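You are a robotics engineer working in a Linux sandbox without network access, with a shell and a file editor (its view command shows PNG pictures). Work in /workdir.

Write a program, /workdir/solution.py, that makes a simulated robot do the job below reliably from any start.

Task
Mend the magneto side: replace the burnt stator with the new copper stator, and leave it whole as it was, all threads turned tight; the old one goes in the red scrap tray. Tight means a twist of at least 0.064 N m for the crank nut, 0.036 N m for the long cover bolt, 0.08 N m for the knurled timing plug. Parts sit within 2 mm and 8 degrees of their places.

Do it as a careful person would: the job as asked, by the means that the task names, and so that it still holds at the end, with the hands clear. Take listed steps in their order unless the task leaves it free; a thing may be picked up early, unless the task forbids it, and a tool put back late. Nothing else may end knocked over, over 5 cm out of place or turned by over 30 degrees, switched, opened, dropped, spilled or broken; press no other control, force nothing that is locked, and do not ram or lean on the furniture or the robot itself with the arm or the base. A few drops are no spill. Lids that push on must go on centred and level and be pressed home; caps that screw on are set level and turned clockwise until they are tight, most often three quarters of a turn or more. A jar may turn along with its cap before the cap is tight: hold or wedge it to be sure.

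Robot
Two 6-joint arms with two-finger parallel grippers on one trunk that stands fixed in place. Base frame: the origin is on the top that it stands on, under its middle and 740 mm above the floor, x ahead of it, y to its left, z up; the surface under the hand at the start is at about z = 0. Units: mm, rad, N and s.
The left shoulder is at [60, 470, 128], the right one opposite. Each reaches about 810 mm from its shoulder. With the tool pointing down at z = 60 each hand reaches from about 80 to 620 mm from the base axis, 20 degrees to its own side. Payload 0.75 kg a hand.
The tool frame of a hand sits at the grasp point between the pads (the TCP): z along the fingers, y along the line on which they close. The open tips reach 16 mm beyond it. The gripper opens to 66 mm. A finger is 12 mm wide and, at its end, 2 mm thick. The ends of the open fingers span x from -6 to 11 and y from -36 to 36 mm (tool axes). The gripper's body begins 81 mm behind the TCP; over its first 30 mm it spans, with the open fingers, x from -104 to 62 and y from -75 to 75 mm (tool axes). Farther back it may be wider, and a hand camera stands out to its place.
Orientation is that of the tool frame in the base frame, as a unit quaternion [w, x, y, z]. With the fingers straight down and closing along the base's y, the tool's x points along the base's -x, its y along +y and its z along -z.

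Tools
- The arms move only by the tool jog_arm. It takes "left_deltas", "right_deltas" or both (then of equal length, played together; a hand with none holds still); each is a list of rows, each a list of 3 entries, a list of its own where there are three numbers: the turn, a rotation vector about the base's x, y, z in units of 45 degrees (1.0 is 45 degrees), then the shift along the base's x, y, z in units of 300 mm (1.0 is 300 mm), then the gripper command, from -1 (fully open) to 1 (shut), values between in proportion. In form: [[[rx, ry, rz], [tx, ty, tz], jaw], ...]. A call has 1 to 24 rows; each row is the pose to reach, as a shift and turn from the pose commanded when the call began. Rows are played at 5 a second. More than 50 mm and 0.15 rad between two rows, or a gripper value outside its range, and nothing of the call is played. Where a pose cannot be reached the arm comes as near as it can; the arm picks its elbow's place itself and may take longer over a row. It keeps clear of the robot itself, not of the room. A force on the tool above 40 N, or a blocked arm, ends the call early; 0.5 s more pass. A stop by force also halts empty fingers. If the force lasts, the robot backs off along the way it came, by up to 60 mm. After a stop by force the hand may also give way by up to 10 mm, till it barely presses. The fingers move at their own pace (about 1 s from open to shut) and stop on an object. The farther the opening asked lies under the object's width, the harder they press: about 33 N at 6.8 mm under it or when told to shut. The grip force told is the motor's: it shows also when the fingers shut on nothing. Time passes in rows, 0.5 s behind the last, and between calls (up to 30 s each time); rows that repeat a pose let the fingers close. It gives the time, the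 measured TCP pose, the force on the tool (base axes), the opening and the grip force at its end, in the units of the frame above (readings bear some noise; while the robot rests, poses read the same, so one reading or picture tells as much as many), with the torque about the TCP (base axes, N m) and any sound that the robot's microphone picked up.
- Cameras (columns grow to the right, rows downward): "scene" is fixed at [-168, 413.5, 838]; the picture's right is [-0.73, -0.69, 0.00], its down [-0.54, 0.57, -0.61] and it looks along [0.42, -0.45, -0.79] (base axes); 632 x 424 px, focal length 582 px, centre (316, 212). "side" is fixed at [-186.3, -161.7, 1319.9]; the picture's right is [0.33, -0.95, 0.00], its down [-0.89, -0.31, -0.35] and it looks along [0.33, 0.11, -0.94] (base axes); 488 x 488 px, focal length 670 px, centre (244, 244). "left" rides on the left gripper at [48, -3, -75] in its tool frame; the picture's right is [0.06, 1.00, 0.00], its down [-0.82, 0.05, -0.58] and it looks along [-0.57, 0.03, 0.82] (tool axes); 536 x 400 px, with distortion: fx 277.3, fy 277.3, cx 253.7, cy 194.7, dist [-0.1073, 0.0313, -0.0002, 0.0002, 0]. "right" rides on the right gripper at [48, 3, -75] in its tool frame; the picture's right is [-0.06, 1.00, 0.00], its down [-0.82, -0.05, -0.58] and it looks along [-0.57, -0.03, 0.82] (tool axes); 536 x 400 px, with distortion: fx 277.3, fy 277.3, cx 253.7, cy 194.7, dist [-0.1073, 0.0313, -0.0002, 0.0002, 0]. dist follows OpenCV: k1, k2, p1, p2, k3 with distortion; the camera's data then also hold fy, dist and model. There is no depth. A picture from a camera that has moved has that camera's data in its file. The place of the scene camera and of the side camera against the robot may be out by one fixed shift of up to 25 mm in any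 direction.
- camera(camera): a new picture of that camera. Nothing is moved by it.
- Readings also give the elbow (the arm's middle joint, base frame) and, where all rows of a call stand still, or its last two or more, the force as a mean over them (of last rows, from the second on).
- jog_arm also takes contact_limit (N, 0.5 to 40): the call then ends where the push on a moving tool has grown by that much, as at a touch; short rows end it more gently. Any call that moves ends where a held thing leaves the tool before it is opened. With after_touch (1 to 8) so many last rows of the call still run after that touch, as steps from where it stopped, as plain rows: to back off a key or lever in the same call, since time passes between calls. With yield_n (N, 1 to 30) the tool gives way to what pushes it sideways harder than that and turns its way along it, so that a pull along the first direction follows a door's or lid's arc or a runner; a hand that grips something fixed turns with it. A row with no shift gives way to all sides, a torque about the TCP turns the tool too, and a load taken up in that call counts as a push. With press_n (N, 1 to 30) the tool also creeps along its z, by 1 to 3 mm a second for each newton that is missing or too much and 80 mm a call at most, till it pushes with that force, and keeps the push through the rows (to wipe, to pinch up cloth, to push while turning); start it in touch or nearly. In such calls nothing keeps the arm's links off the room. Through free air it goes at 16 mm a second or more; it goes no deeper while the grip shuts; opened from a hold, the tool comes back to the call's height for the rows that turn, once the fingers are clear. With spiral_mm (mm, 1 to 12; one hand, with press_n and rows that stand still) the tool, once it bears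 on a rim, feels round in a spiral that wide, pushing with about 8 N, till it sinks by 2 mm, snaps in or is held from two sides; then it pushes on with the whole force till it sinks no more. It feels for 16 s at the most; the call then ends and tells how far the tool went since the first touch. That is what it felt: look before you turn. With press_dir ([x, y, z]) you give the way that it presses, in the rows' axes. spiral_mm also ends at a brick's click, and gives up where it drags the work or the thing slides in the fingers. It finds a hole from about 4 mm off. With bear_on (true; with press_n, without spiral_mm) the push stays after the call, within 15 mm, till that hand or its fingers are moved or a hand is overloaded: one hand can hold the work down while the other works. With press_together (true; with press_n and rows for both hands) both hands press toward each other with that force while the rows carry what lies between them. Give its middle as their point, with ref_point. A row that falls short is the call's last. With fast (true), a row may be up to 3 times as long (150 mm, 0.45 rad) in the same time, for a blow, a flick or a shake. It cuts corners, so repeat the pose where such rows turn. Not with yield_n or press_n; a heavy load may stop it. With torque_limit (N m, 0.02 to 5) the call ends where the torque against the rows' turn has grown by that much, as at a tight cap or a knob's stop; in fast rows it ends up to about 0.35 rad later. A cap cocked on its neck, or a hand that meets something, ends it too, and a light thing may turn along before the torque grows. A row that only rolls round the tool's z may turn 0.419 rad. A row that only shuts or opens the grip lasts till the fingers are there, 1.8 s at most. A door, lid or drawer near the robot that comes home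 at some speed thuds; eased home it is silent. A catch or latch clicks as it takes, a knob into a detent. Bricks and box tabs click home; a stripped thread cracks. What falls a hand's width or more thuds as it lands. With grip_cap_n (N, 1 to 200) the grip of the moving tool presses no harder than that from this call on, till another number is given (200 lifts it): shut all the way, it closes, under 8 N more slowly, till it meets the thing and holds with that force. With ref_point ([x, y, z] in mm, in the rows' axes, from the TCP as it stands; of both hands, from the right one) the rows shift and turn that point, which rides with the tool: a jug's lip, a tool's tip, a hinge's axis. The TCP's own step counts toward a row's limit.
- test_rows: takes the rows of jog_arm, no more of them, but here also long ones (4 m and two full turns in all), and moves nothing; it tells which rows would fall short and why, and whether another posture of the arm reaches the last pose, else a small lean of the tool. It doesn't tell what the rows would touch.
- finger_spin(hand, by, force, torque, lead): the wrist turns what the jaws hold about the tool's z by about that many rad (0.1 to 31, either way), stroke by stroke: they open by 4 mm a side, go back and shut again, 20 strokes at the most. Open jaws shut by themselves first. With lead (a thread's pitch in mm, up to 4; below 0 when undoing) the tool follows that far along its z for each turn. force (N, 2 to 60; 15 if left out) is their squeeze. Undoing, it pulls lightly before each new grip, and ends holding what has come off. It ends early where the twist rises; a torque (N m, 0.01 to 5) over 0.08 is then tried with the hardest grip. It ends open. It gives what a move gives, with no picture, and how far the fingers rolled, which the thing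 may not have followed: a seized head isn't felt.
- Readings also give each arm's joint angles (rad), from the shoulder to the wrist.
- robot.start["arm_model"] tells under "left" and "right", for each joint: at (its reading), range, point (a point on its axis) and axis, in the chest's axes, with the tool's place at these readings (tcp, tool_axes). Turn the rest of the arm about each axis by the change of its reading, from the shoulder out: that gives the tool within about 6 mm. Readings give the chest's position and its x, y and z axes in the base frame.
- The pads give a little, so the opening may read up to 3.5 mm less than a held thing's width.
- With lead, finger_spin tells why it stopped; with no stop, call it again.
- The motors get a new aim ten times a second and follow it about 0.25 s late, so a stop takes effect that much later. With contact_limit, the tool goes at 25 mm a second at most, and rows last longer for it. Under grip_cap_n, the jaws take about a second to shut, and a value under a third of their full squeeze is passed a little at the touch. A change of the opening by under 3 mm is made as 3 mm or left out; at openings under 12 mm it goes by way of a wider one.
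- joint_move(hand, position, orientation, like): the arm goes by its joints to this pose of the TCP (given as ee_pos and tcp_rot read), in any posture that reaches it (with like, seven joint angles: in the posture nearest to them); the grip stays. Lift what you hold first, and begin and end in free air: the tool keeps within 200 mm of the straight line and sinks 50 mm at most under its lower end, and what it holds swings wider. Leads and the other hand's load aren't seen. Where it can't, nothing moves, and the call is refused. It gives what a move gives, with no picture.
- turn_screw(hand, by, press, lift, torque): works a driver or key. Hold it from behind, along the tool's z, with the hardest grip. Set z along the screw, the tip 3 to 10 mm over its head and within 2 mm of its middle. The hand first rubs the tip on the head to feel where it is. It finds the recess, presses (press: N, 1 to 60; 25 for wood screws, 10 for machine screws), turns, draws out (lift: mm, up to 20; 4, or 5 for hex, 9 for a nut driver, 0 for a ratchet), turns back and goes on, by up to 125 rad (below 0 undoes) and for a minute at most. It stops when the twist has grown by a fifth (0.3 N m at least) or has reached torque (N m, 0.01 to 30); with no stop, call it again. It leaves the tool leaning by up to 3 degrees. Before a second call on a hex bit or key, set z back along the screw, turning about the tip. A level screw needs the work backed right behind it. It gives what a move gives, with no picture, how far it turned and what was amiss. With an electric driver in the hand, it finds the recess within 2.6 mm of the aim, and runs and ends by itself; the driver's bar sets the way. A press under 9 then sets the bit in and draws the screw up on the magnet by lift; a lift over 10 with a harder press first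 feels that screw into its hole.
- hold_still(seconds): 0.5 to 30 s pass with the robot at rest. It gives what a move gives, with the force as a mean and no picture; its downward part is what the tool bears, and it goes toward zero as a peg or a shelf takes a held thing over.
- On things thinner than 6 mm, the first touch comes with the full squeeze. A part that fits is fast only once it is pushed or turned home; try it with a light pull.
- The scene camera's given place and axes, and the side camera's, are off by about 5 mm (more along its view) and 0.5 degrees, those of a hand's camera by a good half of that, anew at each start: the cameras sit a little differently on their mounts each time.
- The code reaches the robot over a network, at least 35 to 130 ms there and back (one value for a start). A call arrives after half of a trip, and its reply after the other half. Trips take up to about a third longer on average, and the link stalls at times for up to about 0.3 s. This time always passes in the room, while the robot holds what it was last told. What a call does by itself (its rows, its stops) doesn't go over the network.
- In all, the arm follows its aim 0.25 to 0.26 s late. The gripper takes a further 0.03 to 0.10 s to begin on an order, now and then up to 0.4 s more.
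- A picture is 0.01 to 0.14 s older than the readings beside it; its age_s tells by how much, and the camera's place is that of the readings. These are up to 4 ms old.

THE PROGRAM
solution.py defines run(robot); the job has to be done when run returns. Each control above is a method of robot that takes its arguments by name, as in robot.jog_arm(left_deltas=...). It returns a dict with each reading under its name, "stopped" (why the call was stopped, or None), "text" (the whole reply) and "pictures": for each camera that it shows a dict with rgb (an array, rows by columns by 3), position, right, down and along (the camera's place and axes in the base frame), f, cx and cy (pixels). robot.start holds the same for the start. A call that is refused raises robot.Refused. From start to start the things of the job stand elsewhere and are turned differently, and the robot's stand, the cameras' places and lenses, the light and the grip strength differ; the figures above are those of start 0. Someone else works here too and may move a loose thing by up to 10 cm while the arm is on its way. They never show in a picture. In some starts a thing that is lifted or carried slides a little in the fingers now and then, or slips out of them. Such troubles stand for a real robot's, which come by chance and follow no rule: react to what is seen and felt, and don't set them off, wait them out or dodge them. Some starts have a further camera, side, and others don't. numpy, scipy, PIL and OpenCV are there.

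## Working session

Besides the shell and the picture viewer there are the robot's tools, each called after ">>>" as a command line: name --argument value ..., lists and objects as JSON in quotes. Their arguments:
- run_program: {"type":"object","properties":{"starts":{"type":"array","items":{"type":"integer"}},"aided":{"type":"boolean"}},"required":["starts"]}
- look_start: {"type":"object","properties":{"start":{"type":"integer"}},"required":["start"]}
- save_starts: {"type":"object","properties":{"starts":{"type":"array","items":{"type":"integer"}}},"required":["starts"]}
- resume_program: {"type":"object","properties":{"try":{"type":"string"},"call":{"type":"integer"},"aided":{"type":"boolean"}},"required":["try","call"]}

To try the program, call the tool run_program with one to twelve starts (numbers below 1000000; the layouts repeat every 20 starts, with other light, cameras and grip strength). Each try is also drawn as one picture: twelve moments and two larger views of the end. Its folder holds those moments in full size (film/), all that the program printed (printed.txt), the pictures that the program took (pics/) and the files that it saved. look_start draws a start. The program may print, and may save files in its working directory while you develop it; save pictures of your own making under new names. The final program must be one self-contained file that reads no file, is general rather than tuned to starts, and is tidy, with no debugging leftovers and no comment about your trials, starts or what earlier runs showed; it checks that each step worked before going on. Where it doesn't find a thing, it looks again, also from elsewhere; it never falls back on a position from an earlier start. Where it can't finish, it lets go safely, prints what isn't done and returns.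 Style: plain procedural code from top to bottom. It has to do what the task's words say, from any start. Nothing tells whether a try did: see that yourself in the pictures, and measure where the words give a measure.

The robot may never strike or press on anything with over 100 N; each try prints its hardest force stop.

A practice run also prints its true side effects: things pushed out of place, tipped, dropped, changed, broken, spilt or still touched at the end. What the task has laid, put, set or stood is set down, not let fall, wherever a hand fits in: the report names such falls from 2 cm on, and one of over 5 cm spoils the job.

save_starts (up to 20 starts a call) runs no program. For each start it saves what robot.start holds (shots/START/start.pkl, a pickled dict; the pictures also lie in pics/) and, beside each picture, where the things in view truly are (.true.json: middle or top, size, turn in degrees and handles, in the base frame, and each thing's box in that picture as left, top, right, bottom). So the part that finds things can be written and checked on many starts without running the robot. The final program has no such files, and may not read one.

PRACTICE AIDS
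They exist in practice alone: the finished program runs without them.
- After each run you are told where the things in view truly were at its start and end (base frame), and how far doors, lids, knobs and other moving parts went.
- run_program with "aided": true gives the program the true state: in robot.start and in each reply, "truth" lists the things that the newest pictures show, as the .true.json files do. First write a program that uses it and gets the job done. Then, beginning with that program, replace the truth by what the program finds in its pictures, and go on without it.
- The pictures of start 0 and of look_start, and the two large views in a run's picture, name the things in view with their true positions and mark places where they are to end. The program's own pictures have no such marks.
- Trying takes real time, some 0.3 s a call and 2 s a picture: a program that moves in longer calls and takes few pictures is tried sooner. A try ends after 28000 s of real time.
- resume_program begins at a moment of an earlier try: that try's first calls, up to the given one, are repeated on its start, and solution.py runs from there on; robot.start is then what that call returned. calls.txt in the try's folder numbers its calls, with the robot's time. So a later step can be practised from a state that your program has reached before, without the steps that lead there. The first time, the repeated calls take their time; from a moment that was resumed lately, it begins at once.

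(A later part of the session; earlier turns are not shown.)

```bash
cd /workdir; cat src/60_job.py src/55_threads.py
```

```text
# ---------------------------------------------------------------- the job

TRAY_PATCHES = [(square(50, 8), RED, 1), (square(50, 8), BENCH, -1), (square(72, 20), RED, -1),
                (square(72, 20), BENCH, 1), *edge_patches(lambda eye: visible([square(62, 22)], eye))]


def spot_tray(shot, near, radius, step):
    """The likeliest place of the scrap tray in a picture, leaving out what a held stator hides."""
    if shot.arm.held:
        shot = without(shot, circle(44, -8, 16) + pose(shot.arm)[0])
    return search(shot, TRAY_PATCHES, near * FLAT, radius, step, np.arange(0, 90, 5) * DEG)[0]


def look_round(shots):
    """Add pictures of the bench to these until they show the tray and the new stator. Gives the places of both."""
    yaws = np.arange(0, 360, 10) * DEG
    for radius in (240, 300, 360):
        for arm in world.arms:
            for degrees in (70, 35, -30, 0):
                overlook(arm, degrees, radius)
                shots.append(shoot(arm, True))
        map_bench(shots)
        tray = max((spot_tray(shot, shot.t, 280, 4) for shot in shots), key=lambda guess: guess.score)
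        copper = max((search(shot, COPPER_PATCHES, shot.t * FLAT, 280, 4, yaws)[0] for shot in shots),
                     key=lambda guess: guess.score)
        note('tray', tray.t, tray.score, 'copper', copper.t, copper.score, true('red tray'), true('copper'))
        if tray.score > 0.4 and copper.score > 0.25:
            return tray.t, copper.t
    raise Stuck('the scrap tray or the copper stator was not found')


def survey(robot):
    """Calibrate the arms, map the bench, find the tray and the new stator and choose places for the parts."""
    begin(robot)
    find_engine(robot.start)
    for arm in world.arms:
        overlook(arm, 0)
    shots, parts = [], world.parts
    for arm in world.arms:
        shots += calibrate(arm)
        overlook(arm, 0)
    tray, copper = look_round(shots)
    world.tray = parts.burnt.spot = tray
    parts.copper.t = parts.copper.spot = copper
    parts.copper.placed = True
    world.room = np.minimum(world.room, around(tray) - 75)
    empty = np.where(around(copper) < 90, np.minimum(FROM_ENGINE, world.headroom), world.room)
    world.room = np.minimum(world.room, around(copper) - 45)
    choose_spots([parts.washer, parts.nut, parts.flywheel, parts.cover], [tray, copper])
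    world.room = np.float32(empty)


def bolts_in_turn():
    """The bolts, with those first that the other arm than the one for the crank has to turn."""
    return sorted(BOLTS, key=lambda bolt: nearest_arm(bolt) is world.arm)


def undo_bolts(undone=0.0):
    """The loose bolts stay in their sleeves in the cover."""
    for bolt in bolts_in_turn():
        arm = nearest_arm(bolt)
        unscrew(arm, BOLT, bolt, undone)
        rise(arm, -7)
        leave_head(arm, BOLT)


def take_off_cover():
    """The cover is carried by its timing plug."""
    put_aside(world.parts.cover)
    world.outline = open_engine_outline
    jaws(world.arm, 66)
    world.overviews = take_overviews()


def take_off_nut():
    arm, nut = world.arm, world.parts.nut
    unscrew(arm, NUT, CRANK)
    shut_on(arm, nut, choose_grip(arm, nut, [(np.eye(3), nut.spot)]))
    nut.mounted = False
    put_aside(nut)


def find_tray(arm):
    """Look for the tray anew, since it may have been moved."""
    for angle in (0, 2, -2):
        tray = spot_tray(look_at(arm, world.tray, 300, angle, CRANK), world.tray, 200, 2)
        note('tray', tray.t, tray.score, true('red tray'))
        if tray.score > (0.3 if arm.held else 0.5):
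            world.tray = world.parts.burnt.spot = tray.t
            return
    raise Stuck('the scrap tray was not found')


def scrap_burnt_stator():
    """Pull the burnt stator off, set it down in the tray and see that it lies there."""
    arm, stator = nearest_arm(world.tray), world.parts.burnt

    def deliver():
        for _ in range(3):
            travel(arm, *tool_at(stator.grip, np.eye(3), world.tray, 32))
            tray = spot_tray(shoot(arm), world.tray, 130, 2)
            note('tray', tray.t, tray.score, true('red tray'))
            if tray.score > 0.15 and span(tray.t - world.tray) < 22:
                break
            find_tray(arm)
        set_down(arm, world.tray + 4 * UP)
        rise(arm, 20)
        if not spot_part(shoot(arm), stator, [(world.tray + 4 * UP, 22)], False):
            raise Lost('the burnt stator does not lie in the tray')

    jaws(arm, 66)
    find_tray(arm)
    handle(arm, stator, (np.eye(3), world.tray), deliver)


def fit_copper_stator():
    """Set the copper stator on its place and press ever harder until it is heard to snap home."""
    stator = world.parts.copper
    arm = nearest_arm(stator.t)

    def deliver():
        world.snapped = False
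        thread_on(arm, stator, 19, 1, 3)
        q = arm.q
        for newtons in (8, 12, 15, 18, 21, 24):
            if not world.snapped:
                press(arm, q, newtons)
                note(' press', newtons, pose(arm)[0], DEV.last[arm.name + '_force'], true('copper'))
        if not world.snapped:
            raise Stuck('the copper stator does not snap home')
        let_go_in_place(arm, stator)

    grip = choose_grip(arm, stator, [(np.eye(3), stator.seat)])
    jaws(arm, 66)
    travel(arm, *tool_at(grip, np.eye(3), stator.seat, 55))
    sight_engine(arm)
    handle(arm, stator, (np.eye(3), stator.seat), deliver)


def let_go_in_place(arm, part):
    """Let go of a part on the engine and see that it sits in its place."""
    release(arm, part.opening)
    rise(arm, 45)
    jaws(arm, 66)
    if not is_seated(arm, part):
        raise Lost(f'the {part.name} does not sit in its place')
    part.R, part.t, part.mounted = np.eye(3), part.seat, True


def refit(part, guided):
    def deliver():
        thread_on(world.arm, part, guided, 0, 3)
        let_go_in_place(world.arm, part)

    handle(world.arm, part, (np.eye(3), part.seat), deliver)


def refit_flywheel():
    refit(world.parts.flywheel, 33)


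def refit_washer():
    """The washer may catch on the thread, down which it slides once it is let go. A pinch shows it in place."""
    arm, washer = world.arm, world.parts.washer

    def deliver():
        thread_on(arm, washer, 18, 0, 14)
        release(arm, washer.opening)
        for height in (0.5, 1.3, -0.3, 2.1):
            go(arm, *tool_at(washer.grip, np.eye(3), washer.seat, height), height_within=0.7)
            jaws(arm, 0)
            note(' pinch', arm.width, pose(arm)[0], true('washer'))
            there = washer.widths[0] < arm.width < washer.widths[1]
            jaws(arm, washer.opening)
            if there:
                washer.t, washer.mounted = washer.seat, True
                return rise(arm, 40)
        raise Lost('the washer is not on the crank')

    handle(arm, washer, (np.eye(3), washer.seat), deliver)


def refit_nut():
    """Set the nut on its thread with the wrist at the start of a stroke, and do it up."""
    arm, nut = world.arm, world.parts.nut

    def deliver():
        axes = upright(arm, CRANK, stroke_ends(arm, CRANK)[1]) @ nut.grip.R.T
        thread_on(arm, nut, 8.8, 0, 4.8, spin(heading(axes[:, 0])))
        release(arm, 24)

    handle(arm, nut, (np.eye(3), nut.seat), deliver)
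    tighten(arm, NUT, CRANK)


def refit_cover():
    refit(world.parts.cover, 15)
    world.outline = closed_engine_outline


def tighten_bolts():
    for bolt in bolts_in_turn():
        come_over(nearest_arm(bolt), bolt + BOLT.z * UP)
        tighten(nearest_arm(bolt), BOLT, bolt)


def tighten_plug():
    come_over(world.arm, PLUG.z * UP)
    tighten(world.arm, PLUG, CRANK)


def stand_clear():
    """Set down what is still held, open the fingers and take both hands away."""
    for arm in world.arms:
        if arm.held and span(pose(arm)[0]) > 20:
            p, R = tool_at(arm.held.grip, np.eye(3), arm.held.spot)
            travel(arm, p + 25 * UP, R)
            lower(arm, p, R, 14)
        release(arm, max(arm.width, 40))
        if pose(arm)[0][2] < 180:
            rise(arm, 40)
        park(arm)


def run(robot):
    world.parts = parts = make_parts()
    steps = [('survey the bench', lambda: survey(robot)),
             ('undo the cover bolts', undo_bolts),
             ('take off the cover', take_off_cover),
             ('take off the crank nut', take_off_nut),
             ('take off the washer', lambda: put_aside(parts.washer)),
             ('take off the flywheel', lambda: put_aside(parts.flywheel)),
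             ('put the burnt stator in the scrap tray', scrap_burnt_stator),
             ('fit the copper stator', fit_copper_stator),
             ('refit the flywheel', refit_flywheel),
             ('refit the washer', refit_washer),
             ('refit and tighten the crank nut', refit_nut),
             ('refit the cover', refit_cover),
             ('tighten the cover bolts', tighten_bolts),
             ('tighten the timing plug', tighten_plug)]
    done = 0
    try:
        for name, step in steps:
            note('==', name)
            step()
            done += 1
        print('The stator is replaced and the engine is whole again.')
    except Exception as trouble:
        note('STUCK', trouble, traceback.format_exc())
        print(f'Stopped because {trouble}. Not done:', '; '.join(name for name, _ in steps[done:]))
    try:
        if done:
            stand_clear()
    except (Stuck, Lost, robot.Refused) as trouble:
        print(f'The hands are not clear, because {trouble}.')
# ---------------------------------------------------------------- threads

# For each kind: the TCP's height when it is tight, the pitch and the length of the thread, the opening
# to come with, the widths that the fingers may then show, their squeeze in N and the twist to reach in N m.
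BOLT = Record(name='cover bolt', z=135, pitch=1.0, length=6.5, opening=20, widths=(8, 12), squeeze=22, twist=0.14)
NUT = Record(name='crank nut', z=116.2, pitch=1.25, length=7.2, opening=32, widths=(15, 19.5), squeeze=30, twist=0.19)
PLUG = Record(name='timing plug', z=145, pitch=0.0, length=0.0, opening=44, widths=(26, 31.5), squeeze=200, twist=0.2)
WRIST_STIFFNESS = 10.0


def stroke_ends(arm, p):
    """The angles of the last joint at the clockwise and anticlockwise end of a stroke that clears the pole."""
    ends = []
    for way in (-arm.side, arm.side):
        angles = way * np.linspace(0, ROLL_END, 28)
        ends.append(angles[np.cumprod([clears_pole(p, upright(arm, p, angle)) for angle in angles]).sum() - 1])
    return ends


def come_over(arm, p):
    """Come above a head with open fingers and check the calibration there."""
    jaws(arm, 66)
    travel(arm, p + 45 * UP, leaning(arm, p + 45 * UP, upright(arm, p)))
    sight_engine(arm)


def take_head(arm, kind, p, angle, squeeze):
    """Roll back to the start of a stroke and shut the middle of the pads on a head."""
    R = upright(arm, p, angle)
    for _ in range(4):
        if arm.width < kind.widths[0]:
            rise(arm, 25)
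        jaws(arm, kind.opening)
        roll(arm, angle)
        at = p - 2 * R[:, 0]
        if pose(arm)[0][2] > p[2] + 15:
            go(arm, at + 14 * UP, R, within=1.5, height_within=2.5)
            glide(arm, at, R)
        settle(arm, at, R, 1.0, 1.3)
        jaws(arm, 0, grip_cap_n=squeeze)
        if kind.widths[0] < arm.width < kind.widths[1]:
            return
        note('MISS', kind.name, arm.width, pose(arm)[0], at)
        p = p + (1 if arm.width > kind.widths[0] else -1) * UP
        leave_head(arm, kind)
        come_over(arm, p)
    raise Stuck(f'the fingers do not find the {kind.name}')


def leave_head(arm, kind):
    if arm.width > kind.widths[0]:
        jaws(arm, kind.opening)
    rise(arm, 35)
    roll(arm, 0)


def unscrew(arm, kind, middle, undone=0.0):
    """Undo a thread, out by so much already, until a light pull shows that it is free. Ends holding the head."""
    low = middle + kind.z * UP
    tight_end, loose_end = stroke_ends(arm, low)
    come_over(arm, low)
    for _ in range(24):
        take_head(arm, kind, low + min(undone, kind.length) * UP, tight_end, 200)
        roll(arm, loose_end)
        if arm.width < kind.widths[0]:
            continue
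        undone += kind.pitch * abs(arm.q[5] - tight_end) / (2 * np.pi)
        if undone > kind.length + 0.5 * kind.pitch:
            z = pose(arm)[0][2]
            rise(arm, 8)
            note('pull', kind.name, round(undone, 1), round(pose(arm)[0][2] - z, 1), arm.width, true(kind.name))
            if pose(arm)[0][2] > z + 4.5 and kind.widths[0] < arm.width:
                return
            swing(arm, arm.q)
    raise Stuck(f'the {kind.name} does not come free')


def wring(arm, kind):
    """Turn on in small steps until the wrist's lag shows the wanted twist. Whether it got there."""
    for _ in range(10):
        roll(arm, arm.aim[5] - arm.side * 0.01)
        twist = arm.side * (arm.q[5] - arm.aim[5]) * WRIST_STIFFNESS
        note(' twist', round(twist, 2), DEV.last[arm.name + '_moment'][2], arm.width, arm.q[5] / DEG)
        if not kind.widths[0] < arm.width < kind.widths[1]:
            break
        if twist > kind.twist:
            roll(arm, arm.q[5])
            return True
    return False


def tighten(arm, kind, middle):
    """Do a thread up stroke by stroke until it has run in and takes the wanted twist."""
    low = middle + kind.z * UP
    tight_end, loose_end = stroke_ends(arm, low)
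    left = kind.length
    for _ in range(20):
        take_head(arm, kind, low + max(left, 0) * UP, loose_end if kind.length else 0, kind.squeeze)
        begun = arm.q[5]
        stopped = not kind.length or roll(arm, tight_end, 0.4 if left > 1.7 else 0.15, torque_limit=0.08)['stopped']
        left -= kind.pitch * abs(arm.q[5] - begun) / (2 * np.pi)
        if stopped and arm.width > kind.widths[0] and wring(arm, kind):
            note('tight', kind.name, 'left', round(left, 1), true(kind.name))
            leave_head(arm, kind)
            if left > 2:
                raise Stuck(f'the {kind.name} jams before it has run in')
            return
    raise Stuck(f'the {kind.name} does not get tight')
```

```bash
cd /workdir; cat src/50_parts.py
```

```text
# ---------------------------------------------------------------- the parts

def grips(contact, pad, headings, leans=(0,)):
    """Tool poses in a part's frame that put a point of the pads on a point of the part."""
    axes = [spin((degrees - 90) * DEG) @ DOWN @ turn([0, lean * DEG, 0]) for degrees in headings for lean in leans]
    return [Record(R=R, p=np.array(contact) - R @ pad) for R in axes]


def attitudes(tilts, spins=(0,)):
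    """Ways in which a fallen part may lie, but for the direction of its tilt."""
    return [turn([tilt * DEG, 0, 0]) @ spin(degrees * DEG) for tilt in tilts for degrees in spins]


def make_part(name, outline, **facts):
    """All that is kept about a part. Its frame has its origin under its middle; R and t give its present pose.

    seat: where it rests, not turned, on the engine. radius, top, tiers, overhang: its bulk. load: its weight in N.
    yaws, falls: how it may stand and how it may lie. least_share: how much of its outline has to be seen.
    mark: the outline of what tells its pose from that half a turn on.
    grips, lean_weight: the ways to take it, and how much a leaning hand counts against one.
    care: how much a long way counts against a place to park it.
    opening, widths: the opening to come with and those that show a hold. pace: the step in which it is drawn off.
    """
    usual = dict(small=facts['radius'] < 20, tiers=[(facts['radius'], facts['top'])], overhang=0, load=0,
                 care=1.5, least_share=0.6, mark=None, lean_weight=150, pace=12, R=np.eye(3), t=facts['seat'],
                 mounted=True, placed=False, fallen=False, grip=None, failed=[])
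    return Record(name=name, outline=outline, **{**usual, **facts})


def make_parts():
    """The loose bolts hang out below the cover. They and the nut leave a thread's mouth only under a slow pull."""
    any_way, sixths = range(0, 360, 15), range(30, 360, 60)
    stator = dict(seat=58.5 * UP, radius=40, top=15, load=1, yaws=np.arange(0, 120, 5) * DEG,
                  falls=attitudes((10, 24), range(0, 60, 10)), least_share=0.45, mark=lugs_outline,
                  grips=[grip for lug in (60, 180, 300)
                         for grip in grips(polar(2.7, lug, 9), (3, 0, 11.5), (lug, lug + 180), (-10, -5, 0, 5, 10))],
                  lean_weight=20, opening=66, widths=(53, 60))
    return Record(
        cover=make_part('cover', cover_outline, seat=60 * UP, radius=90, top=79, overhang=10, load=4, care=0.5,
                        yaws=[0.0], falls=attitudes((6, 14, 22)), mark=loose_heads_outline,
                        grips=grips(75 * UP, (2, 0, 10), any_way), opening=46, widths=(26, 31.5), pace=0.6),
        nut=make_part('crank nut', nut_outline, seat=104.2 * UP, radius=11, top=11,
                      yaws=np.arange(0, 60, 10) * DEG, falls=attitudes((10, 97), (0, 30)) + attitudes([172]),
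                      grips=grips(7 * UP, (2, 0, 11.5), sixths, (-12, 0, 12)), opening=32, widths=(15, 19.5), pace=0.6),
        washer=make_part('washer', washer_outline, seat=94 * UP, radius=13, top=3,
                         yaws=[0.0], falls=attitudes((5, 27)), least_share=0.45,
                         grips=[grip for lean in (-27, -10, 0, 10, 27)
                                for grip in grips(1.5 * UP, (3 - lean / 9, 0, 15), any_way, [lean])],
                         lean_weight=30, opening=36, widths=(20.5, 25)),
        flywheel=make_part('flywheel', flywheel_outline, seat=56 * UP, radius=50, top=38, tiers=[(50, 21), (14, 38)],
                           load=3, care=1, yaws=np.arange(0, 360, 10) * DEG, falls=attitudes((8, 20, 34, 50)),
                           grips=grips(33 * UP, (3, 0, 12), sixths, (-12, 0, 12)), opening=44, widths=(26.5, 31)),
        burnt=make_part('burnt stator', stator_outline, **stator),
        copper=make_part('copper stator', stator_outline, mounted=False, **stator))


def poles(degrees):
    """Points on the windings of these poles of a stator, spread so that no glint covers them all."""
    return np.array([spin(bearing * DEG) @ [x, y, 12] for x in (27, 32) for y in (-4, 0, 4) for bearing in degrees])


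COPPER_PATCHES = [(poles((30, 150, 210, 270, 330)), COPPER, 6), (poles((90,)), COPPER, -1),
                  (circle(8, 0, 6), BENCH, 1), (circle(48, 6, 12), BENCH, 1)]
RIB_POINTS = np.array([[[way * x, y * np.sqrt(59 ** 2 - x ** 2), 56.5] for y in np.linspace(-1, 1, 41)]
                       for way in (-1, 1) for x in np.r_[31:40:0.25, 45:54:0.25]])


def along_ribs(shot, R, t, within, step):
    """The cover's axes, turned by up to so many degrees until they run along the ribs on its top."""
    def sharpness(axes):
        a, b = (project(shot, (RIB_POINTS + [x, 0, 0]) @ axes.T + t) for x in (-0.25, 0.25))
        slope = sample(shot.channels[..., 0], b) - sample(shot.channels[..., 0], a)
        return (np.mean(np.clip(slope, -0.03, 0.03) * (sample(shot.clear, a) > 0.99), 1) ** 2).sum()

    return max((R @ spin(degrees * DEG) for degrees in np.arange(-within, within, step)), key=sharpness)


def coppery(shot, R, t):
    """How much a stator at this pose looks like the new one, which has copper on all poles but a white one."""
    copper, white = (sample(shot.materials[..., COPPER], project(shot, points @ R.T + t)).mean()
                     for points, _, _ in COPPER_PATCHES[:2])
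    return copper - white / 2


def fit_outline(shot, part, R, t, spread, ranges=(6, 4, 3, 2, 2)):
    """Where a part has fallen, it may as well be brighter as darker than what lies round it."""
    def outline(eye):
        *shape, contrast = part.outline(eye)
        return *shape, contrast * (not part.fallen)

    return fit(shot, outline, R, t, spread, ranges)


def fit_part(shot, part, R, t, spread, ranges=(6, 4, 3, 2, 2)):
    """The part's pose near a guess, and whether the picture bears it out."""
    found = fit_outline(shot, part, R, t, spread, ranges)
    if part.name == 'cover':
        found.R = along_ribs(shot, turn(np.cross(R[:, 2], found.R[:, 2])) @ R, found.t, 4, 0.1)
    found.good = found.share > part.least_share and found.whole > 0.35
    return found


def leeway(part, shift):
    """The spread for fitting a loose part: one that stands on the bench has a known height and no tilt."""
    if part.fallen:
        return [shift, shift, 1.5 if part.small else shift] + [0.02 * shift] * 3
    return [shift, shift, 0.4 * shift, 1e-3, 1e-3, 0.025 * shift]


def examine(shot, part, guess):
    """Fit a part where the search has put it, and settle which way round it lies."""
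    spread = leeway(part, 5)
    found = fit_outline(shot, part, guess.R, guess.t, spread)
    R, t = turn(np.cross(guess.R[:, 2], found.R[:, 2])) @ guess.R, found.t
    if part.name == 'cover':
        R = along_ribs(shot, R, t, 90, 1)
    elif not part.small:
        R = max((found.R @ spin(yaw) for yaw in part.yaws),
                key=lambda R: fit_outline(shot, part, R, t, spread, (3, 2)).count)
    if part.mark:
        R = max(R, R @ spin(np.pi), key=lambda R: search(shot, edge_patches(part.mark, R), t, 3, 1, [0])[0].score)
    found = fit_part(shot, part, R, t, spread)
    found.good = found.whole > 0.55 and found.share > (0.75 if part.small and not part.fallen else 0.6)
    if 'stator' in part.name:
        thirds = [found.R @ spin(degrees * DEG) for degrees in (0, 120, 240)]
        found.R = max(thirds, key=lambda R: coppery(shot, R, found.t))
        found.good &= (coppery(shot, found.R, found.t) > 0.4) == (part.name == 'copper stator')
    return found


def other_parts(part):
    return [other for other in vars(world.parts).values() if other is not part]


def could_lie(part, t, level):
    """Whether something bears a part at this level there, and no other part is known to stand in its place."""
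    if level > 10:
        borne = beyond_case(t) < 25 if level > 40 else span(t - world.tray) < 90
        return borne and not (part.small and span(t) < 40 and level < 60)
    return beyond_case(t) > 0 and all(span(t - other.t) > min(other.radius, 75)
                                      for other in other_parts(part) if other.placed)


def beside_case(shot, part, t):
    """The picture without the case, if this may hide some of a small part at the level of t."""
    return without(shot, CASE_RIM[:, :3] + 50 * UP) if part.small and t[2] < 10 else shot


def spot_part(shot, part, places, fallen):
    """The best fit of a part on these level areas (middle, radius), standing or fallen in any way; or None."""
    guesses, part.fallen = [], fallen
    for middle, radius in places:
        view = beside_case(shot, part, middle)
        for R in part.falls if fallen else [np.eye(3)]:
            step, yaws = (3, np.arange(0, 360, 15) * DEG) if fallen else (2, part.yaws)
            for guess in search(view, edge_patches(part.outline, R), middle + hang(part, R) * UP, radius,
                                1.25 if part.small else step, yaws, 2):
                guess.R, guess.view = guess.R @ R, view
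                if guess.score > 0.3 and could_lie(part, guess.t, middle[2]):
                    guesses.append(guess)
    guesses.sort(key=lambda guess: -guess.score)
    fits = [examine(guess.view, part, guess) for guess in guesses[:10 if fallen else 3]]
    for found in sorted(fits, key=lambda found: -found.whole)[:2]: note(' guess', part.name, found.t, round(heading(found.R[:, 0]) / DEG, 1), 't', round(np.arccos(min(1, found.R[2, 2])) / DEG), round(found.share, 2), round(found.whole, 2), found.count, found.good)
    return max((found for found in fits if found.good), key=lambda found: found.whole, default=None)


def take_overviews():
    """Pictures along the ways of the nut and the washer, which are too plain to be told by shape if they fall."""
    targets = (60 * UP, world.parts.nut.spot, world.parts.washer.spot)
    return [look_at(world.arm, target, 300, angle, CRANK) for target in targets for angle in (-1.5, 1.5)]


def changes(part):
    """The places where new overviews differ most from the first ones, other than by the work done since."""
    grid = level_grid(part.spot / 2, 160, 2, 0)
    grid[..., 2] = np.where(span(grid.T).T < 50, 82.5, np.where(beyond_case(grid) < 0, 50.5, 0))
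    known = [np.vstack([circle(other.radius + 15, z, 12, other.spot) for z in (0, other.top)])
             for other in other_parts(part)] + [np.vstack([circle(16, z, 12) for z in (92, 112)])]
    change = np.zeros(grid.shape[:2], np.float32)
    for old, new in zip(world.overviews, take_overviews()):
        (before, then), (after, now) = ([sample(layer, project(shot, grid)) for layer in (shot.channels, shot.clear)]
                                        for shot in (old, without(new, *known)))
        unexplained = after - np.clip(after, cv2.erode(before, None), cv2.dilate(before, None))
        difference = np.minimum(np.linalg.norm(unexplained, axis=2), 0.1) * cv2.erode(then * now, None, iterations=3)
        change = np.maximum(change, cv2.GaussianBlur(difference, (0, 0), 3))
    change *= ramp(off_way(grid, part.spot), 240, 40) * ramp(on_map(world.headroom, grid), 30, 60)
    for _ in range(4):
        i, j = np.unravel_index(change.argmax(), change.shape)
        note(' change', grid[i, j], round(float(change[i, j]), 3), true(part.name))
        if change[i, j] > 0.01:
            yield grid[i, j]
        cv2.circle(change, (int(j), int(i)), 14, 0, -1)


def sightings(arm, part):
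    """What one look after another shows of a loose part: where it was last, where it may have fallen, round about."""
    last, distance = part.t * FLAT, 240 if part.small else 270
    views = [(last, distance, 0), (last, distance + 60, 1.8), (last, distance + 60, -1.8)]
    views += [(last + offset, distance + 60, 0) for offset in circle(170, 0, 6)]
    for count, (target, distance, angle) in enumerate(views):
        shot = look_at(arm, target + 60 * UP * (beyond_case(target) < 30), distance, angle, part.spot)
        places = [(target, 260), (world.tray + 4 * UP, 50)]
        yield spot_part(shot, part, places, False)
        if not part.small:
            places += [(np.array([0, -40, z]), 140) for z in (50.5, 66)] + [(world.tray + 18 * UP, 70)]
            yield spot_part(shot, part, places, True)
        elif count == 2:
            leads = ((place, 14) for place in changes(part)) if world.parts.flywheel.mounted else [(50.5 * UP, 62)]
            for place, radius in leads:
                for angle in (0, 1.8, -1.8):
                    yield spot_part(look_at(arm, place, 200, angle, part.spot), part, [(place, radius)], True)


def find(arm, part):
    """Look for a loose part and keep its pose. Whether it was found."""
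    jaws(arm, 66)
    for found in sightings(arm, part):
        if found:
            part.R, part.t = found.R, found.t
            note('found', part.name, part.t, round(heading(part.R[:, 0]) / DEG, 1), 't', round(np.arccos(min(1, found.R[2, 2])) / DEG), true(part.name))
            return True
    part.fallen = False
    return False


def is_seated(arm, part):
    """Whether a picture from where the hand stands shows the part in its place on the engine."""
    found = fit_part(shoot(arm), part, np.eye(3), part.seat, [2, 2, 2, 0.02, 0.02, 0.05])
    note(' lies', part.name, found.t - part.seat, turn_vector(found.R) / DEG, round(found.share, 2), round(found.whole, 2), true(part.name))
    return found.good and np.linalg.norm(found.t - part.seat) < 2.2 and np.linalg.norm(turn_vector(found.R)) < 5.5 * DEG


# ---------------------------------------------------------------- picking up and setting down

# How far the hand can lean either way about its closing line with the fingertips on the bench, in degrees.
FULL_LEANS = (-45, 32)


def tool_at(grip, R, t, height=0.0):
    """The tool pose that goes with this grip when the part has this pose, raised by a height."""
    return t + R @ grip.p + height * UP, R @ grip.R


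def awkwardness(arm, part, p, R):
    """How badly a tool pose suits the wrist's range, the arm's reach and the surroundings."""
    try:
        *_, pitch, rolled = readings_for(arm, p, R)
    except Stuck:
        return 100
    wrist = 0.05 * rolled ** 2 + 20 * ramp(abs(rolled), 2.6, 3.0) + 20 * ramp(abs(pitch - 1.25), 0.8, 1.0)
    elbow = 6 * ramp(stretch(arm, p + 50 * UP, R), 555, 605)
    return wrist + elbow + crowding(p, R, part) + 10 * (not clears_pole(p, R))


def choose_grip(arm, part, places):
    """The grip that is least awkward at all these places, leans least and is unlike those that have just failed."""
    def cost(grip):
        failures = sum(ramp(np.linalg.norm(turn_vector(R.T @ part.R @ grip.R)), 0.7, 0) for R in part.failed)
        return (sum(awkwardness(arm, part, *tool_at(grip, *place)) for place in places)
                + lean_weight * (1 + grip.R[2, 2]) + 3 * np.tanh(failures))

    lean_weight = (3 if part.fallen else part.lean_weight) / (1 + len(part.failed) ** 2)
    return min(righting_grips(part) if tumbled(part) else part.grips, key=cost)


def tumbled(part):
    return part.name == 'crank nut' and part.R[2, 2] < 0.7


def righting_grips(nut):
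    """Grips on the flange of a tumbled nut. They lean, if there is room, against the turn that will right it."""
    hinges = np.arange(0, 360, 30) if nut.R[2, 2] < -0.85 else np.array([heading(nut.R[:, 2]) / DEG - 90])
    return [Record(R=nut.R.T @ grip.R, p=grip.p @ nut.R) for turned, lean in zip((0, 180), FULL_LEANS)
            for grip in grips(3 * nut.R[:, 2], (3, 0, 10), hinges + turned, (0, lean / 2, lean))]


def shut_on(arm, part, grip):
    """Shut the fingers. Whether the opening then shows that they hold the part."""
    jaws(arm, 0, grip_cap_n=200)
    note('shut', part.name, arm.width, pose(arm)[0], true(part.name))
    if not part.widths[0] < arm.width < part.widths[1] + 3 * tumbled(part):
        return False
    arm.held, arm.load, part.grip, part.placed, part.failed = part, part.load, grip, False, []
    return True


def release(arm, width):
    """Take the load off the arm and open the fingers. The part's place is kept for the next look."""
    part, arm.held, arm.load = arm.held, None, 0.0
    if part:
        p, R = pose(arm)
        axes = R @ part.grip.R.T
        part.R, part.t, part.fallen = spin(heading(axes[:, 0])), p - axes @ part.grip.p, False
        swing(arm, arm.q)
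    jaws(arm, width)


def grip_mounted(arm, part, goal):
    """Grip a part in its place on the engine. A wrong opening tells whether the fingers were too high or low."""
    part.R, part.t, height = np.eye(3), part.seat, 0.0
    grip = choose_grip(arm, part, [(part.R, part.t), goal])
    for attempt in range(5):
        if attempt % 2 == 0:
            jaws(arm, 66)
            travel(arm, *tool_at(grip, part.R, part.t, 45))
            sight_engine(arm)
        jaws(arm, part.opening)
        go(arm, *tool_at(grip, part.R, part.t, 15), within=1.0, height_within=2.0)
        go(arm, *tool_at(grip, part.R, part.t, height), height_within=0.7)
        if shut_on(arm, part, grip):
            return
        height += 0.9 if arm.width > part.widths[0] else -0.9
        jaws(arm, part.opening)
    rise(arm, 40)
    part.mounted = False


def grip_loose(arm, part, goal):
    """Grip a part that has been found, looking again on the way in, in case it has been moved."""
    def before(distance):
        p, R = tool_at(grip, part.R, part.t)
        return p - distance * R[:, 2], R

    grip = choose_grip(arm, part, [(part.R, part.t)] + [goal] * (not part.fallen))
    note(' grip', np.round(part.R @ grip.R[:, 2], 2), round(heading(part.R @ grip.R[:, 1]) / DEG), round(awkwardness(arm, part, *before(0)), 1))
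    if part.fallen and awkwardness(arm, part, *before(0)) > 9:
        raise Stuck(f'the {part.name} has fallen where the hand cannot get at it')
    travel(arm, *before(50))
    for distance in (50, 15):
        shot = beside_case(shoot(arm), part, part.t)
        found = fit_part(shot, part, part.R, part.t, leeway(part, 3), (8, 5, 3, 2, 2))
        note(' again', found.t - part.t, round(heading(found.R[:, 0]) / DEG, 1), 't', round(np.arccos(min(1, found.R[2, 2])) / DEG), round(found.share, 2), round(found.whole, 2))
        if not found.good:
            break
        part.R, part.t = found.R, found.t
        if distance == 50:
            jaws(arm, part.opening)
            if not go(arm, *before(15), within=1.0, height_within=2.0):
                break
    else:
        if tumbled(part) or (part.name == 'washer' and span(part.t) > 5):
            there = go(arm, *before(4), height_within=1.5) and lower(arm, *before(0), 4) < 5
            press(arm, arm.q, 4)
        else:
            there = go(arm, *before(0), height_within=0.8)
        if there and shut_on(arm, part, grip):
            return
        jaws(arm, part.opening)
    part.failed.append(part.R @ grip.R)
    glide(arm, *before(50))


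def check_hold(arm, supported):
    """Measure in a picture how the part sits in the fingers. Gives how far its rim has moved since the last time."""
    part, (p, R), shot = arm.held, pose(arm), shoot(arm)
    shot.R, shot.t = R.T @ shot.R, (shot.t - p) @ R
    axes, middle = part.grip.R.T, -part.grip.p @ part.grip.R
    tilt = 1e-3 if supported or part.small else 0.04
    spread = [2, 1.5, 0.2 if supported else 1.5, tilt / 4, tilt, 1e-3 if part.name in ('cover', 'washer') else 0.04]
    found = fit_part(shot, part, axes, middle, spread, (8, 6, 4, 3, 2, 2))
    change = np.linalg.norm(found.t - middle) + part.radius * np.linalg.norm(turn_vector(found.R @ axes.T))
    note(' hold', part.name, found.t - middle, turn_vector(found.R @ axes.T) / DEG, round(found.share, 2), round(found.whole, 2), true(part.name))
    if found.share < part.least_share:
        return np.inf
    part.grip = Record(R=found.R.T, p=-found.t @ found.R)
    return change


def lift_off(arm):
    """Draw the held part straight up until it is clear of the crank."""
    part, (p, R) = arm.held, pose(arm)
    clear = clear_height(part, R)
    for z in (p[2] + 16, p[2] + 30, clear, clear):
        height = pose(arm)[0][2]
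        if height < clear - 3:
            glide(arm, p * FLAT + min(z, clear) * UP, R, part.pace if height < p[2] + 13 else 12)
    note('lifted', part.name, pose(arm)[0], true(part.name))
    if pose(arm)[0][2] < clear - 8:
        raise Stuck(f'the {part.name} does not come off')
    part.mounted = False


def draw_back(arm):
    """Move back along the fingers, which also frees a part that lies under the edge of the case."""
    p, R = pose(arm)
    glide(arm, p - 45 * R[:, 2], R, 15)


def set_down(arm, place, R=np.eye(3)):
    """Lower the held part until the bench bears it, and let go."""
    part = arm.held
    travel(arm, *tool_at(part.grip, R, place, 14))
    height = lower(arm, *tool_at(part.grip, R, place), 14)
    note('down', part.name, round(height, 1), true(part.name))
    if height > 12:
        rise(arm, 20)
        raise Stuck(f'the {part.name} meets something where it is to be set down')
    release(arm, part.opening)
    part.placed = True
    rise(arm, 30)


def turn_over(arm, nut):
    """Set a tumbled nut down turned as far toward upright as the hand can lean."""
    axes = max((DOWN @ turn([0, lean * DEG, 0]) @ nut.grip.R.T for lean in FULL_LEANS), key=lambda R: R[2, 2])
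    place = nut.spot + hang(nut, axes) * UP
    set_down(arm, place, min((spin(degrees * DEG) @ axes for degrees in range(0, 360, 15)),
                             key=lambda R: awkwardness(arm, nut, *tool_at(nut.grip, R, place))))


def pick_up(arm, part, goal):
    """One try at gripping a part, wherever it is. False if it is out of sight or reach."""
    if part.mounted:
        grip_mounted(arm, part, goal)
        return True
    if not find(arm, part):
        return False
    if part.small and world.parts.flywheel.mounted and span(part.t) < 67 and part.t[2] < 75:
        return False
    if part.name == 'cover' and np.linalg.norm(part.t - part.seat) < 3:
        # It has dropped back, and its bolts may have caught in their threads.
        undo_bolts(BOLT.length - 1)
        part.mounted = True
        return True
    grip_loose(arm, part, goal)
    if arm.held:
        check_hold(arm, not part.fallen)
    return True


def dig_out(part, put_back):
    """Get at a small part that may have fallen into the gap round the flywheel."""
    parts, part.t, part.placed = world.parts, CRANK, False
    above = [(each, put_on) for each, put_on in ((parts.washer, refit_washer), (parts.flywheel, refit_flywheel))
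             if each.mounted]
    for each, _ in above:
        put_aside(each)
    put_aside(part)
    for _, put_on in reversed(above if put_back else []):
        put_on()


def handle(arm, part, goal, deliver):
    """Pick a part up and deliver it to a goal (R, t). If it is missed or slips out, look for it and begin again."""
    to_crank, felt_for = span(goal[1]) < 20, False
    for _ in range(12):
        try:
            if arm.held or pick_up(arm, part, goal):
                if not arm.held:
                    continue
                if span(part.t) < 20:
                    lift_off(arm)
                else:
                    draw_back(arm)
                if tumbled(part):
                    turn_over(arm, part)
                elif to_crank and (part.t[2] > 10 or part.R[2, 2] < 0.99):
                    # Only a part that stood on the bench is held truly enough to go over the crank.
                    set_down(arm, part.spot)
                else:
                    return deliver()
            elif span(part.t) < 20 and not part.small and not felt_for:
                part.mounted = felt_for = True
            elif part.small and world.parts.flywheel.mounted:
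                dig_out(part, to_crank)
            else:
                raise Stuck(f'the {part.name} was not found')
        except Lost as trouble:
            note('LOST', trouble, pose(arm)[0], true(part.name))
            print(f'Trying again, because {trouble}.')
            release(arm, 66)
            # A small part on the crank is hard to see, but easy to feel.
            part.mounted = part.small and span(part.t) < 80
            rise(arm, 20)
    raise Stuck(f'the {part.name} could not be moved')


def put_aside(part):
    if not part.placed:
        handle(world.arm, part, (np.eye(3), part.spot), lambda: set_down(world.arm, part.spot))


def thread_on(arm, part, guided, rest, slack, axes=np.eye(3)):
    """Lower the held part over the crank, from the height at which it is guided to that at which it rests."""
    travel(arm, *tool_at(part.grip, axes, part.seat, 118 + part.overhang - part.seat[2]))
    for attempt, offset in enumerate([np.zeros(3)] * 2 + list(circle(1.2, 0, 4))):
        if not part.small and check_hold(arm, False) > (5 if part.name == 'cover' else 9):
            break
        turned = spin((0, 0, 3, -3, 6, -6)[attempt] * DEG * (part.name == 'flywheel')) @ axes
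        go(arm, *tool_at(part.grip, turned, part.seat + offset, guided + 8), within=1.2, height_within=3.0)
        go(arm, *tool_at(part.grip, turned, part.seat + offset, guided), within=0.6, height_within=2.5)
        note(' over', part.name, pose(arm)[0], true(part.name))
        p, R = tool_at(part.grip, turned, part.seat + offset, rest)
        # The cover has to follow its bolts as they drop into their holes, or they rock it.
        height = plunge(arm, p, R) if part.name == 'cover' else lower(arm, p, R, 10)
        note(' rests', part.name, round(height, 1), pose(arm)[0], true(part.name))
        if height < slack:
            return
        glide(arm, *tool_at(part.grip, axes, part.seat, guided + 8), part.pace)
    lift_off(arm)
    set_down(arm, part.spot)
    raise Lost(f'the {part.name} does not go into its place as it is held')
```

```bash
cd /workdir; cat src/45_bench.py src/90_dev.py; cat dev/exp_cover.py; cat /tmp/w/mk.sh; cat dev/switch.py
```

```text
# ---------------------------------------------------------------- the bench, and ways across it

CELL, CELLS = 5, 150
GRID = level_grid(np.zeros(2), CELLS, CELL, 0)
CRANK = np.zeros(3)
FIXED_POSTS = CASE_POSTS + OPEN_POSTS[1:] + [(*at, 6, 50, 70) for at in DOWELS]
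WORK_AREA = (GRID[..., 0] < 410) & (np.abs(GRID[..., 1] + 40) < 620)
FROM_ENGINE = np.float32(np.maximum(beyond_case(GRID), 0))


def distance_from(mask):
    return cv2.distanceTransform((~mask).astype(np.uint8), cv2.DIST_L2, 5) * CELL


def around(middle):
    """The distance of each cell of the map from a place."""
    return span((GRID - middle).T).T


def off_way(point, end):
    """How far a point lies beside the straight way from the crank to an end. Either may be the whole map."""
    share = np.clip((point * end * FLAT).sum(-1) / ((end * end * FLAT).sum(-1) + 1), 0, 1)
    return span((point - share[..., None] * end).T).T


def on_map(values, points):
    return sample(values, points[..., 1::-1] / CELL + CELLS)


def map_bench(shots):
    """Map how far each place lies from any thing (room) and from tall things (headroom)."""
    tint, weight = 0, 1e-9
    for shot in shots:
        shot.R, shot.t = lens_pose(shot.arm, shot.q, shot.arm.calibration)
        pixels = project(shot, GRID)
        share = sample(shot.clear, pixels) * (shot.t[2] / np.linalg.norm(GRID - shot.t, axis=2)) ** 10
        tint, weight = tint + sample(shot.tint, pixels) * share[..., None], weight + share
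    red, blue = cv2.GaussianBlur(tint / weight[..., None], (0, 0), 1).transpose(2, 0, 1)
    grey = (blue + 0.25 * red > 0.06) & (red < 0.45) | (weight < 1e-3)
    bases = np.any([around(shoulder(arm)) < 110 for arm in world.arms], 0)
    ahead = (GRID - pole()) @ world.axes[0] > 40
    large = distance_from(~(grey & ahead & (FROM_ENGINE > 20))) > 45
    tall = (distance_from(large) < 46) | bases | (around(pole()) < POLE_RADIUS) | ~WORK_AREA
    world.stains, world.headroom = cv2.GaussianBlur(red, (0, 0), 4), distance_from(tall)
    world.room = distance_from(grey | (red - 0.5 * blue > 0.24) | (FROM_ENGINE < 10) | tall)


def crowding(p, R, part):
    """How much the hand is hemmed in at this pose by things other than the part: 0 when it is well clear."""
    points = np.vstack([finger_corners(p, R, part.opening), body_corners(p + 30 * R[:, 2], R)])
    z = points[:, 2]
    posts = [(*other.t[:2], radius, 0, other.t[2] + top) for other in other_parts(part)
             if other.placed or other.mounted for radius, top in other.tiers]
    gaps = [np.maximum(span((points - [x, y, 0]).T) - radius, z - top) for x, y, radius, _, top in posts + FIXED_POSTS]
    gaps += [np.maximum(beyond_case(points), z - 45), np.maximum(np.abs(span(points.T) - 70) - 3, z - 60)]
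    unknown = np.maximum(on_map(world.room, points), z - 55)
    return (ramp(np.min(gaps + [unknown], 0), 6, -6).sum() / 2 + 3 * ramp(np.array(gaps), 1, -3).sum()
            + 4 * ramp(on_map(world.headroom, points).min(), 30, 0))


def plan_spots(arm, parts, ways):
    """Places for these parts in turn: near the engine, with room for the hand and away from where others pass."""
    margin = np.minimum(world.headroom - 105, 480 - around(shoulder(arm)))
    long_way = 0.03 * around(CRANK) + 10 * ramp(off_way(world.tray, GRID), 150, 80)
    drawbacks = 20 * np.maximum(world.stains, 0) + 5 * ramp(world.room, 110, 40)
    plan = Record(arm=arm, spots=[], merit=-0.05 * reach(arm, CRANK))
    for part in parts:
        fits = np.minimum(margin, world.room - max(part.radius + 10, 40))
        merit = -drawbacks - long_way * part.care
        for other, spot in plan.spots:
            apart = max(other.radius + part.radius + 25, other.radius + 50, part.radius + 50)
            fits = np.minimum(fits, around(spot) - apart)
            merit -= 0.15 * other.top * ramp(off_way(spot, GRID), other.radius + 60, other.radius)
            merit -= 8 * (abs(other.top - part.top) > 50) * ramp(around(spot), apart + 70, apart)
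        for end in ways + [spot for _, spot in plan.spots]:
            merit -= 0.15 * part.top * ramp(off_way(GRID, end), part.radius + 60, part.radius)
        merit += np.minimum(fits, 15) + 2 * np.minimum(fits, 0)
        best = np.unravel_index(merit.argmax(), merit.shape)
        plan.spots.append((part, GRID[best]))
        plan.merit += merit[best] if fits[best] > -12 else -np.inf
    return plan


def choose_spots(parts, ways):
    """Settle which arm works at the crank and where it puts the parts that are to go back."""
    arms = [arm for arm in world.arms if reach(arm, CRANK) < 505 or arm is nearest_arm(CRANK)]
    plans = [plan_spots(arm, order, ways) for arm in arms for order in permutations(parts)]
    plan = max(plans, key=lambda plan: plan.merit)
    if plan.merit == -np.inf:
        raise Stuck('there is no room on the bench for the parts')
    world.arm = plan.arm
    for part, spot in plan.spots:
        part.spot = spot
    note('spots', plan.arm.name, plan.merit, *[f'{part.name} {spot[:2]}' for part, spot in plan.spots])


def detour(arm, start, end):
    """The places to pass between two places so as to keep away from tall things: none or one."""
    def cost(*places):
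        legs = [(on_map(world.headroom, np.linspace(a, b, 20)), span(b - a)) for a, b in zip(places, places[1:])]
        return sum(length * np.mean(1 + (np.maximum(125 - gaps, 0) / 15) ** 2) for gaps, length in legs)

    limit = max(reach(arm, start), reach(arm, end))
    vias = level_grid((start + end) / 2, 4, 40, end[2]).reshape(-1, 3)
    ways = [[]] + [[via] for via in vias if 200 < reach(arm, via) < limit]
    return min(ways, key=lambda way: cost(start, *way, end) + 60 * len(way))


def hang(part, R):
    """How far a part that is so turned reaches below its origin."""
    return part.radius * span(R[:, 2]) + part.top * max(-R[2, 2], 0)


def clear_height(part, R):
    """The height at which a tool that is so turned carries the part over all low things."""
    axes = R @ part.grip.R.T
    return 118 + max(part.overhang + hang(part, axes) + axes[2] @ part.grip.p, 16)


def travel(arm, p, R):
    """Rise above all low things, cross over to a pose and come down to it. Ends where something is in the way."""
    for other in world.arms:
        if other is not arm:
            park(other)
    here, axes = pose(arm)
    legs = [(p, R, 35)]
    if span(p - here) > 12:
        z = max(clear_height(arm.held, axes), clear_height(arm.held, R)) if arm.held else 180
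        start, above = (at * FLAT + max(z, at[2]) * UP for at in (here, p))
        rolled = readings_for(arm, p, R)[5]
        legs = ([(start, leaning(arm, start, axes), 25)] * int(here[2] < z - 3)
                + [(via, leaning(arm, via, upright(arm, via, rolled)), 35) for via in detour(arm, start, above)]
                + [(above, leaning(arm, above, R), 35)] * int(above[2] > p[2] + 10) + legs)
    for leg in legs:
        if glide(arm, *leg)['stopped']:
            break


def park(arm):
    if not arm.parked:
        p = shoulder(arm) + polar(240, 0, 320) @ world.axes
        here, axes = pose(arm)
        if here[2] < 170:
            glide(arm, here * FLAT + 180 * UP, leaning(arm, here * FLAT + 180 * UP, axes), 25)
        for via in detour(arm, pose(arm)[0], p) + [p]:
            glide(arm, via, leaning(arm, via, upright(arm, via)), 45)
        arm.parked = True


def look_at(arm, target, distance, angle, retreat):
    """A picture of a place from above. Where the hand has no room, it is taken from nearer to the retreat."""
    for share in np.linspace(0, 1, 9):
        for more in (0, 0.6, -0.6, 1.2, -1.2, 1.8, -1.8):
            aim = target + (retreat - target) * share
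            p, R = view_pose(arm, aim, distance, np.clip(angle + more, -ROLL_END, ROLL_END))
            fits = on_map(world.headroom, body_corners(p, R)).min() > 10 and clears_pole(p, R)
            if fits and reach(arm, p) > 190 and stretch(arm, p, R) < 590:
                travel(arm, p, R)
                return shoot(arm)
    return shoot(arm)



# ==== development only
import pickle, sys, os, traceback, zlib
np.set_printoptions(precision=2, suppress=True, linewidth=200)
DEV = Record(calls=0, truth=None, clock=0, out=None, last=None)
def note(*a):
    print('[%d %.0f]' % (DEV.calls, DEV.clock), *[round(float(x), 2) if isinstance(x, (float, np.floating)) else x for x in a], file=DEV.out, flush=True)
def dev_load(folder):
    out = []
    with open(folder + '/rec.pkl', 'rb') as f:
        while True:
            try: out.append(pickle.load(f))
            except EOFError: return out
class DevEnd(BaseException): pass
class DevRobot:
    def __init__(self, robot, resume=None):
        self.robot = robot; self.old = dev_load('/workdir/runs/' + resume[0])[:resume[1] + 1] if resume else []
        self.Refused = robot.Refused if robot else type('Refused', (Exception,), {})
        self.f = open('rec.pkl', 'wb') if robot else None
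        self.start = self.old[0][2] if resume else robot.start
        DEV.calls = 0; DEV.truth = self.start.get('truth'); DEV.crank = ([np.array(t['centre']) * FLAT for t in DEV.truth or [] if 'plug' in t['name']] + [None])[0]
        if robot: pickle.dump(('start', {}, self.start), self.f)
    def __getattr__(self, name):
        def f(**k):
            DEV.calls += 1
            if DEV.calls < len(self.old):
                n, k, r = self.old[DEV.calls]
                if n != name: raise RuntimeError('replay differs at %d: %s for %s' % (DEV.calls, name, n))
            elif self.robot is None: raise DevEnd()
            else:
                try: r = getattr(self.robot, name)(**k)
                except self.Refused as e: r = {'refused': str(e)}
            if self.f: pickle.dump((name, k, r), self.f); self.f.flush()
            if 'refused' in r: note('REFUSED', name, r['refused']); raise self.Refused(r['refused'])
            DEV.truth = r.get('truth', DEV.truth); DEV.clock = r.get('clock', DEV.clock); DEV.last = r
            if r.get('stopped') and 'torque' not in r['stopped']: note('STOP', r['stopped'][:110])
            for l in r['text'].split('\n'):
                if 'heard' in l or 'out of reach' in l or 'leant' in l: note(l[:150])
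            return r
        return f
def true(name):
    if DEV.crank is None: return ''
    return ' '.join('T%s y%d t%d' % (np.round(np.array(t['centre']) - DEV.crank).astype(int).tolist(), wrap(t['yaw'] + 90, 360), t['tilt']) for t in DEV.truth or [] if name.split()[-1] in t['name'] and name.split()[0] in t['name'] and 'centre' in t and not (name == 'cover' and 'bolt' in t['name']))
real_run = run
def run(robot):
    DEV.out = open('log.txt', 'w')
    try: real_run(DevRobot(robot, RESUME))
    except Exception: traceback.print_exc(file=DEV.out); print('CRASH', traceback.format_exc()[-300:])
arm, part = world.arm, world.parts.cover
def state():
    r = call('camera', camera='scene'); T = r['truth']
    if sum('bolt' in t['name'] for t in T) < 3: T = T + call('camera', camera=arm.name)['truth']
    out, tilt = {}, None
    for t in T:
        if 'domed' in t['name']: tilt = (int(t['tilt']), int(t['yaw'] + 90))
        if 'bolt' in t['name'] or 'plug' in t['name']:
            c = np.array(t['centre']) - DEV.crank
            ref = min(BOLTS, key=lambda b: span(c - b)) if 'bolt' in t['name'] else CRANK
            out[int(heading(ref) / DEG % 360)] = c - ref
    b = np.array([out[k] for k in sorted(out)])
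    return Record(b=b, text=' '.join('%d,%d,%d' % tuple(np.rint(x)) for x in b) + ' t%s y%s' % (tilt or '??'), gone=any(span(x) > 15 for x in b))
def regrip():
    release(arm, 66); rise(arm, 30); part.mounted = True
    grip_mounted(arm, part, (np.eye(3), part.seat)); lift_off(arm)
for mode, offset in PLAN:
    offset = np.array([*offset, 0.0])
    try:
        ch = check_hold(arm, False)
        go(arm, *tool_at(part.grip, np.eye(3), part.seat + offset, 23), within=1.2, height_within=3.0)
        go(arm, *tool_at(part.grip, np.eye(3), part.seat + offset, 15), within=0.6, height_within=2.5)
        p, R = tool_at(part.grip, np.eye(3), part.seat + offset, 0)
        s0 = state(); n0 = DEV.calls
        try: h = DOWN_BY[mode](arm, p, R)
        except Lost: h = 'LOST'
        s1 = state()
        note('EXP', mode, np.round(offset[:2], 1), 'ch', round(ch, 1), 'h', h if h == 'LOST' else round(h, 1), DEV.calls - n0, s0.text, '>', s1.text)
        if s1.gone: note('GONE'); break
        if h == 'LOST' or ch > 4: regrip(); continue
        lift_off(arm)
    except Lost:
        note('regrip'); regrip()
#!/bin/bash
# mk.sh RUN CALL 'prelude'
cd /workdir; python dev/switch.py $1 $2 "$3
$(cat dev/exp_cover.py)" && python -m py_compile solution.py
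"""usage: switch.py RUN CALL 'statements': replay RUN with its own program up to CALL, then go on with the present source"""
import sys,glob
run,n,todo=sys.argv[1],int(sys.argv[2]),sys.argv[3]
old=open(f'/workdir/runs/{run}/solution.py').read(); old=old[:old.rindex('RESUME = ')]
new=''.join(open(f).read() for f in sorted(glob.glob('/workdir/src/[1-6]*.py'))).replace('world = Record()\n','').replace('def run(robot):','def new_run(robot):')
open('/workdir/solution.py','w').write(old+f'''
RESUME = ({run!r}, {n})
NEW = {new!r}
class Switch(BaseException): pass
old_call = call
def call(control, **k):
    r = old_call(control, **k)
    if DEV.calls == {n}: raise Switch()
    return r
def run(robot):
    DEV.out = open('log.txt', 'w')
    try:
        try: real_run(DevRobot(robot, RESUME))
        except Switch: pass
        exec(NEW, globals())
        for name, part in vars(make_parts()).items():
            mine = getattr(world.parts, name)
            for key, value in vars(part).items():
                if key not in ('R', 't', 'mounted', 'placed', 'fallen', 'grip', 'failed'): setattr(mine, key, value)
        note('SWITCH')
        exec({todo!r}, globals())
        note('DONE')
    except Exception: traceback.print_exc(file=DEV.out); print('CRASH', traceback.format_exc()[-300:])
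''')
```

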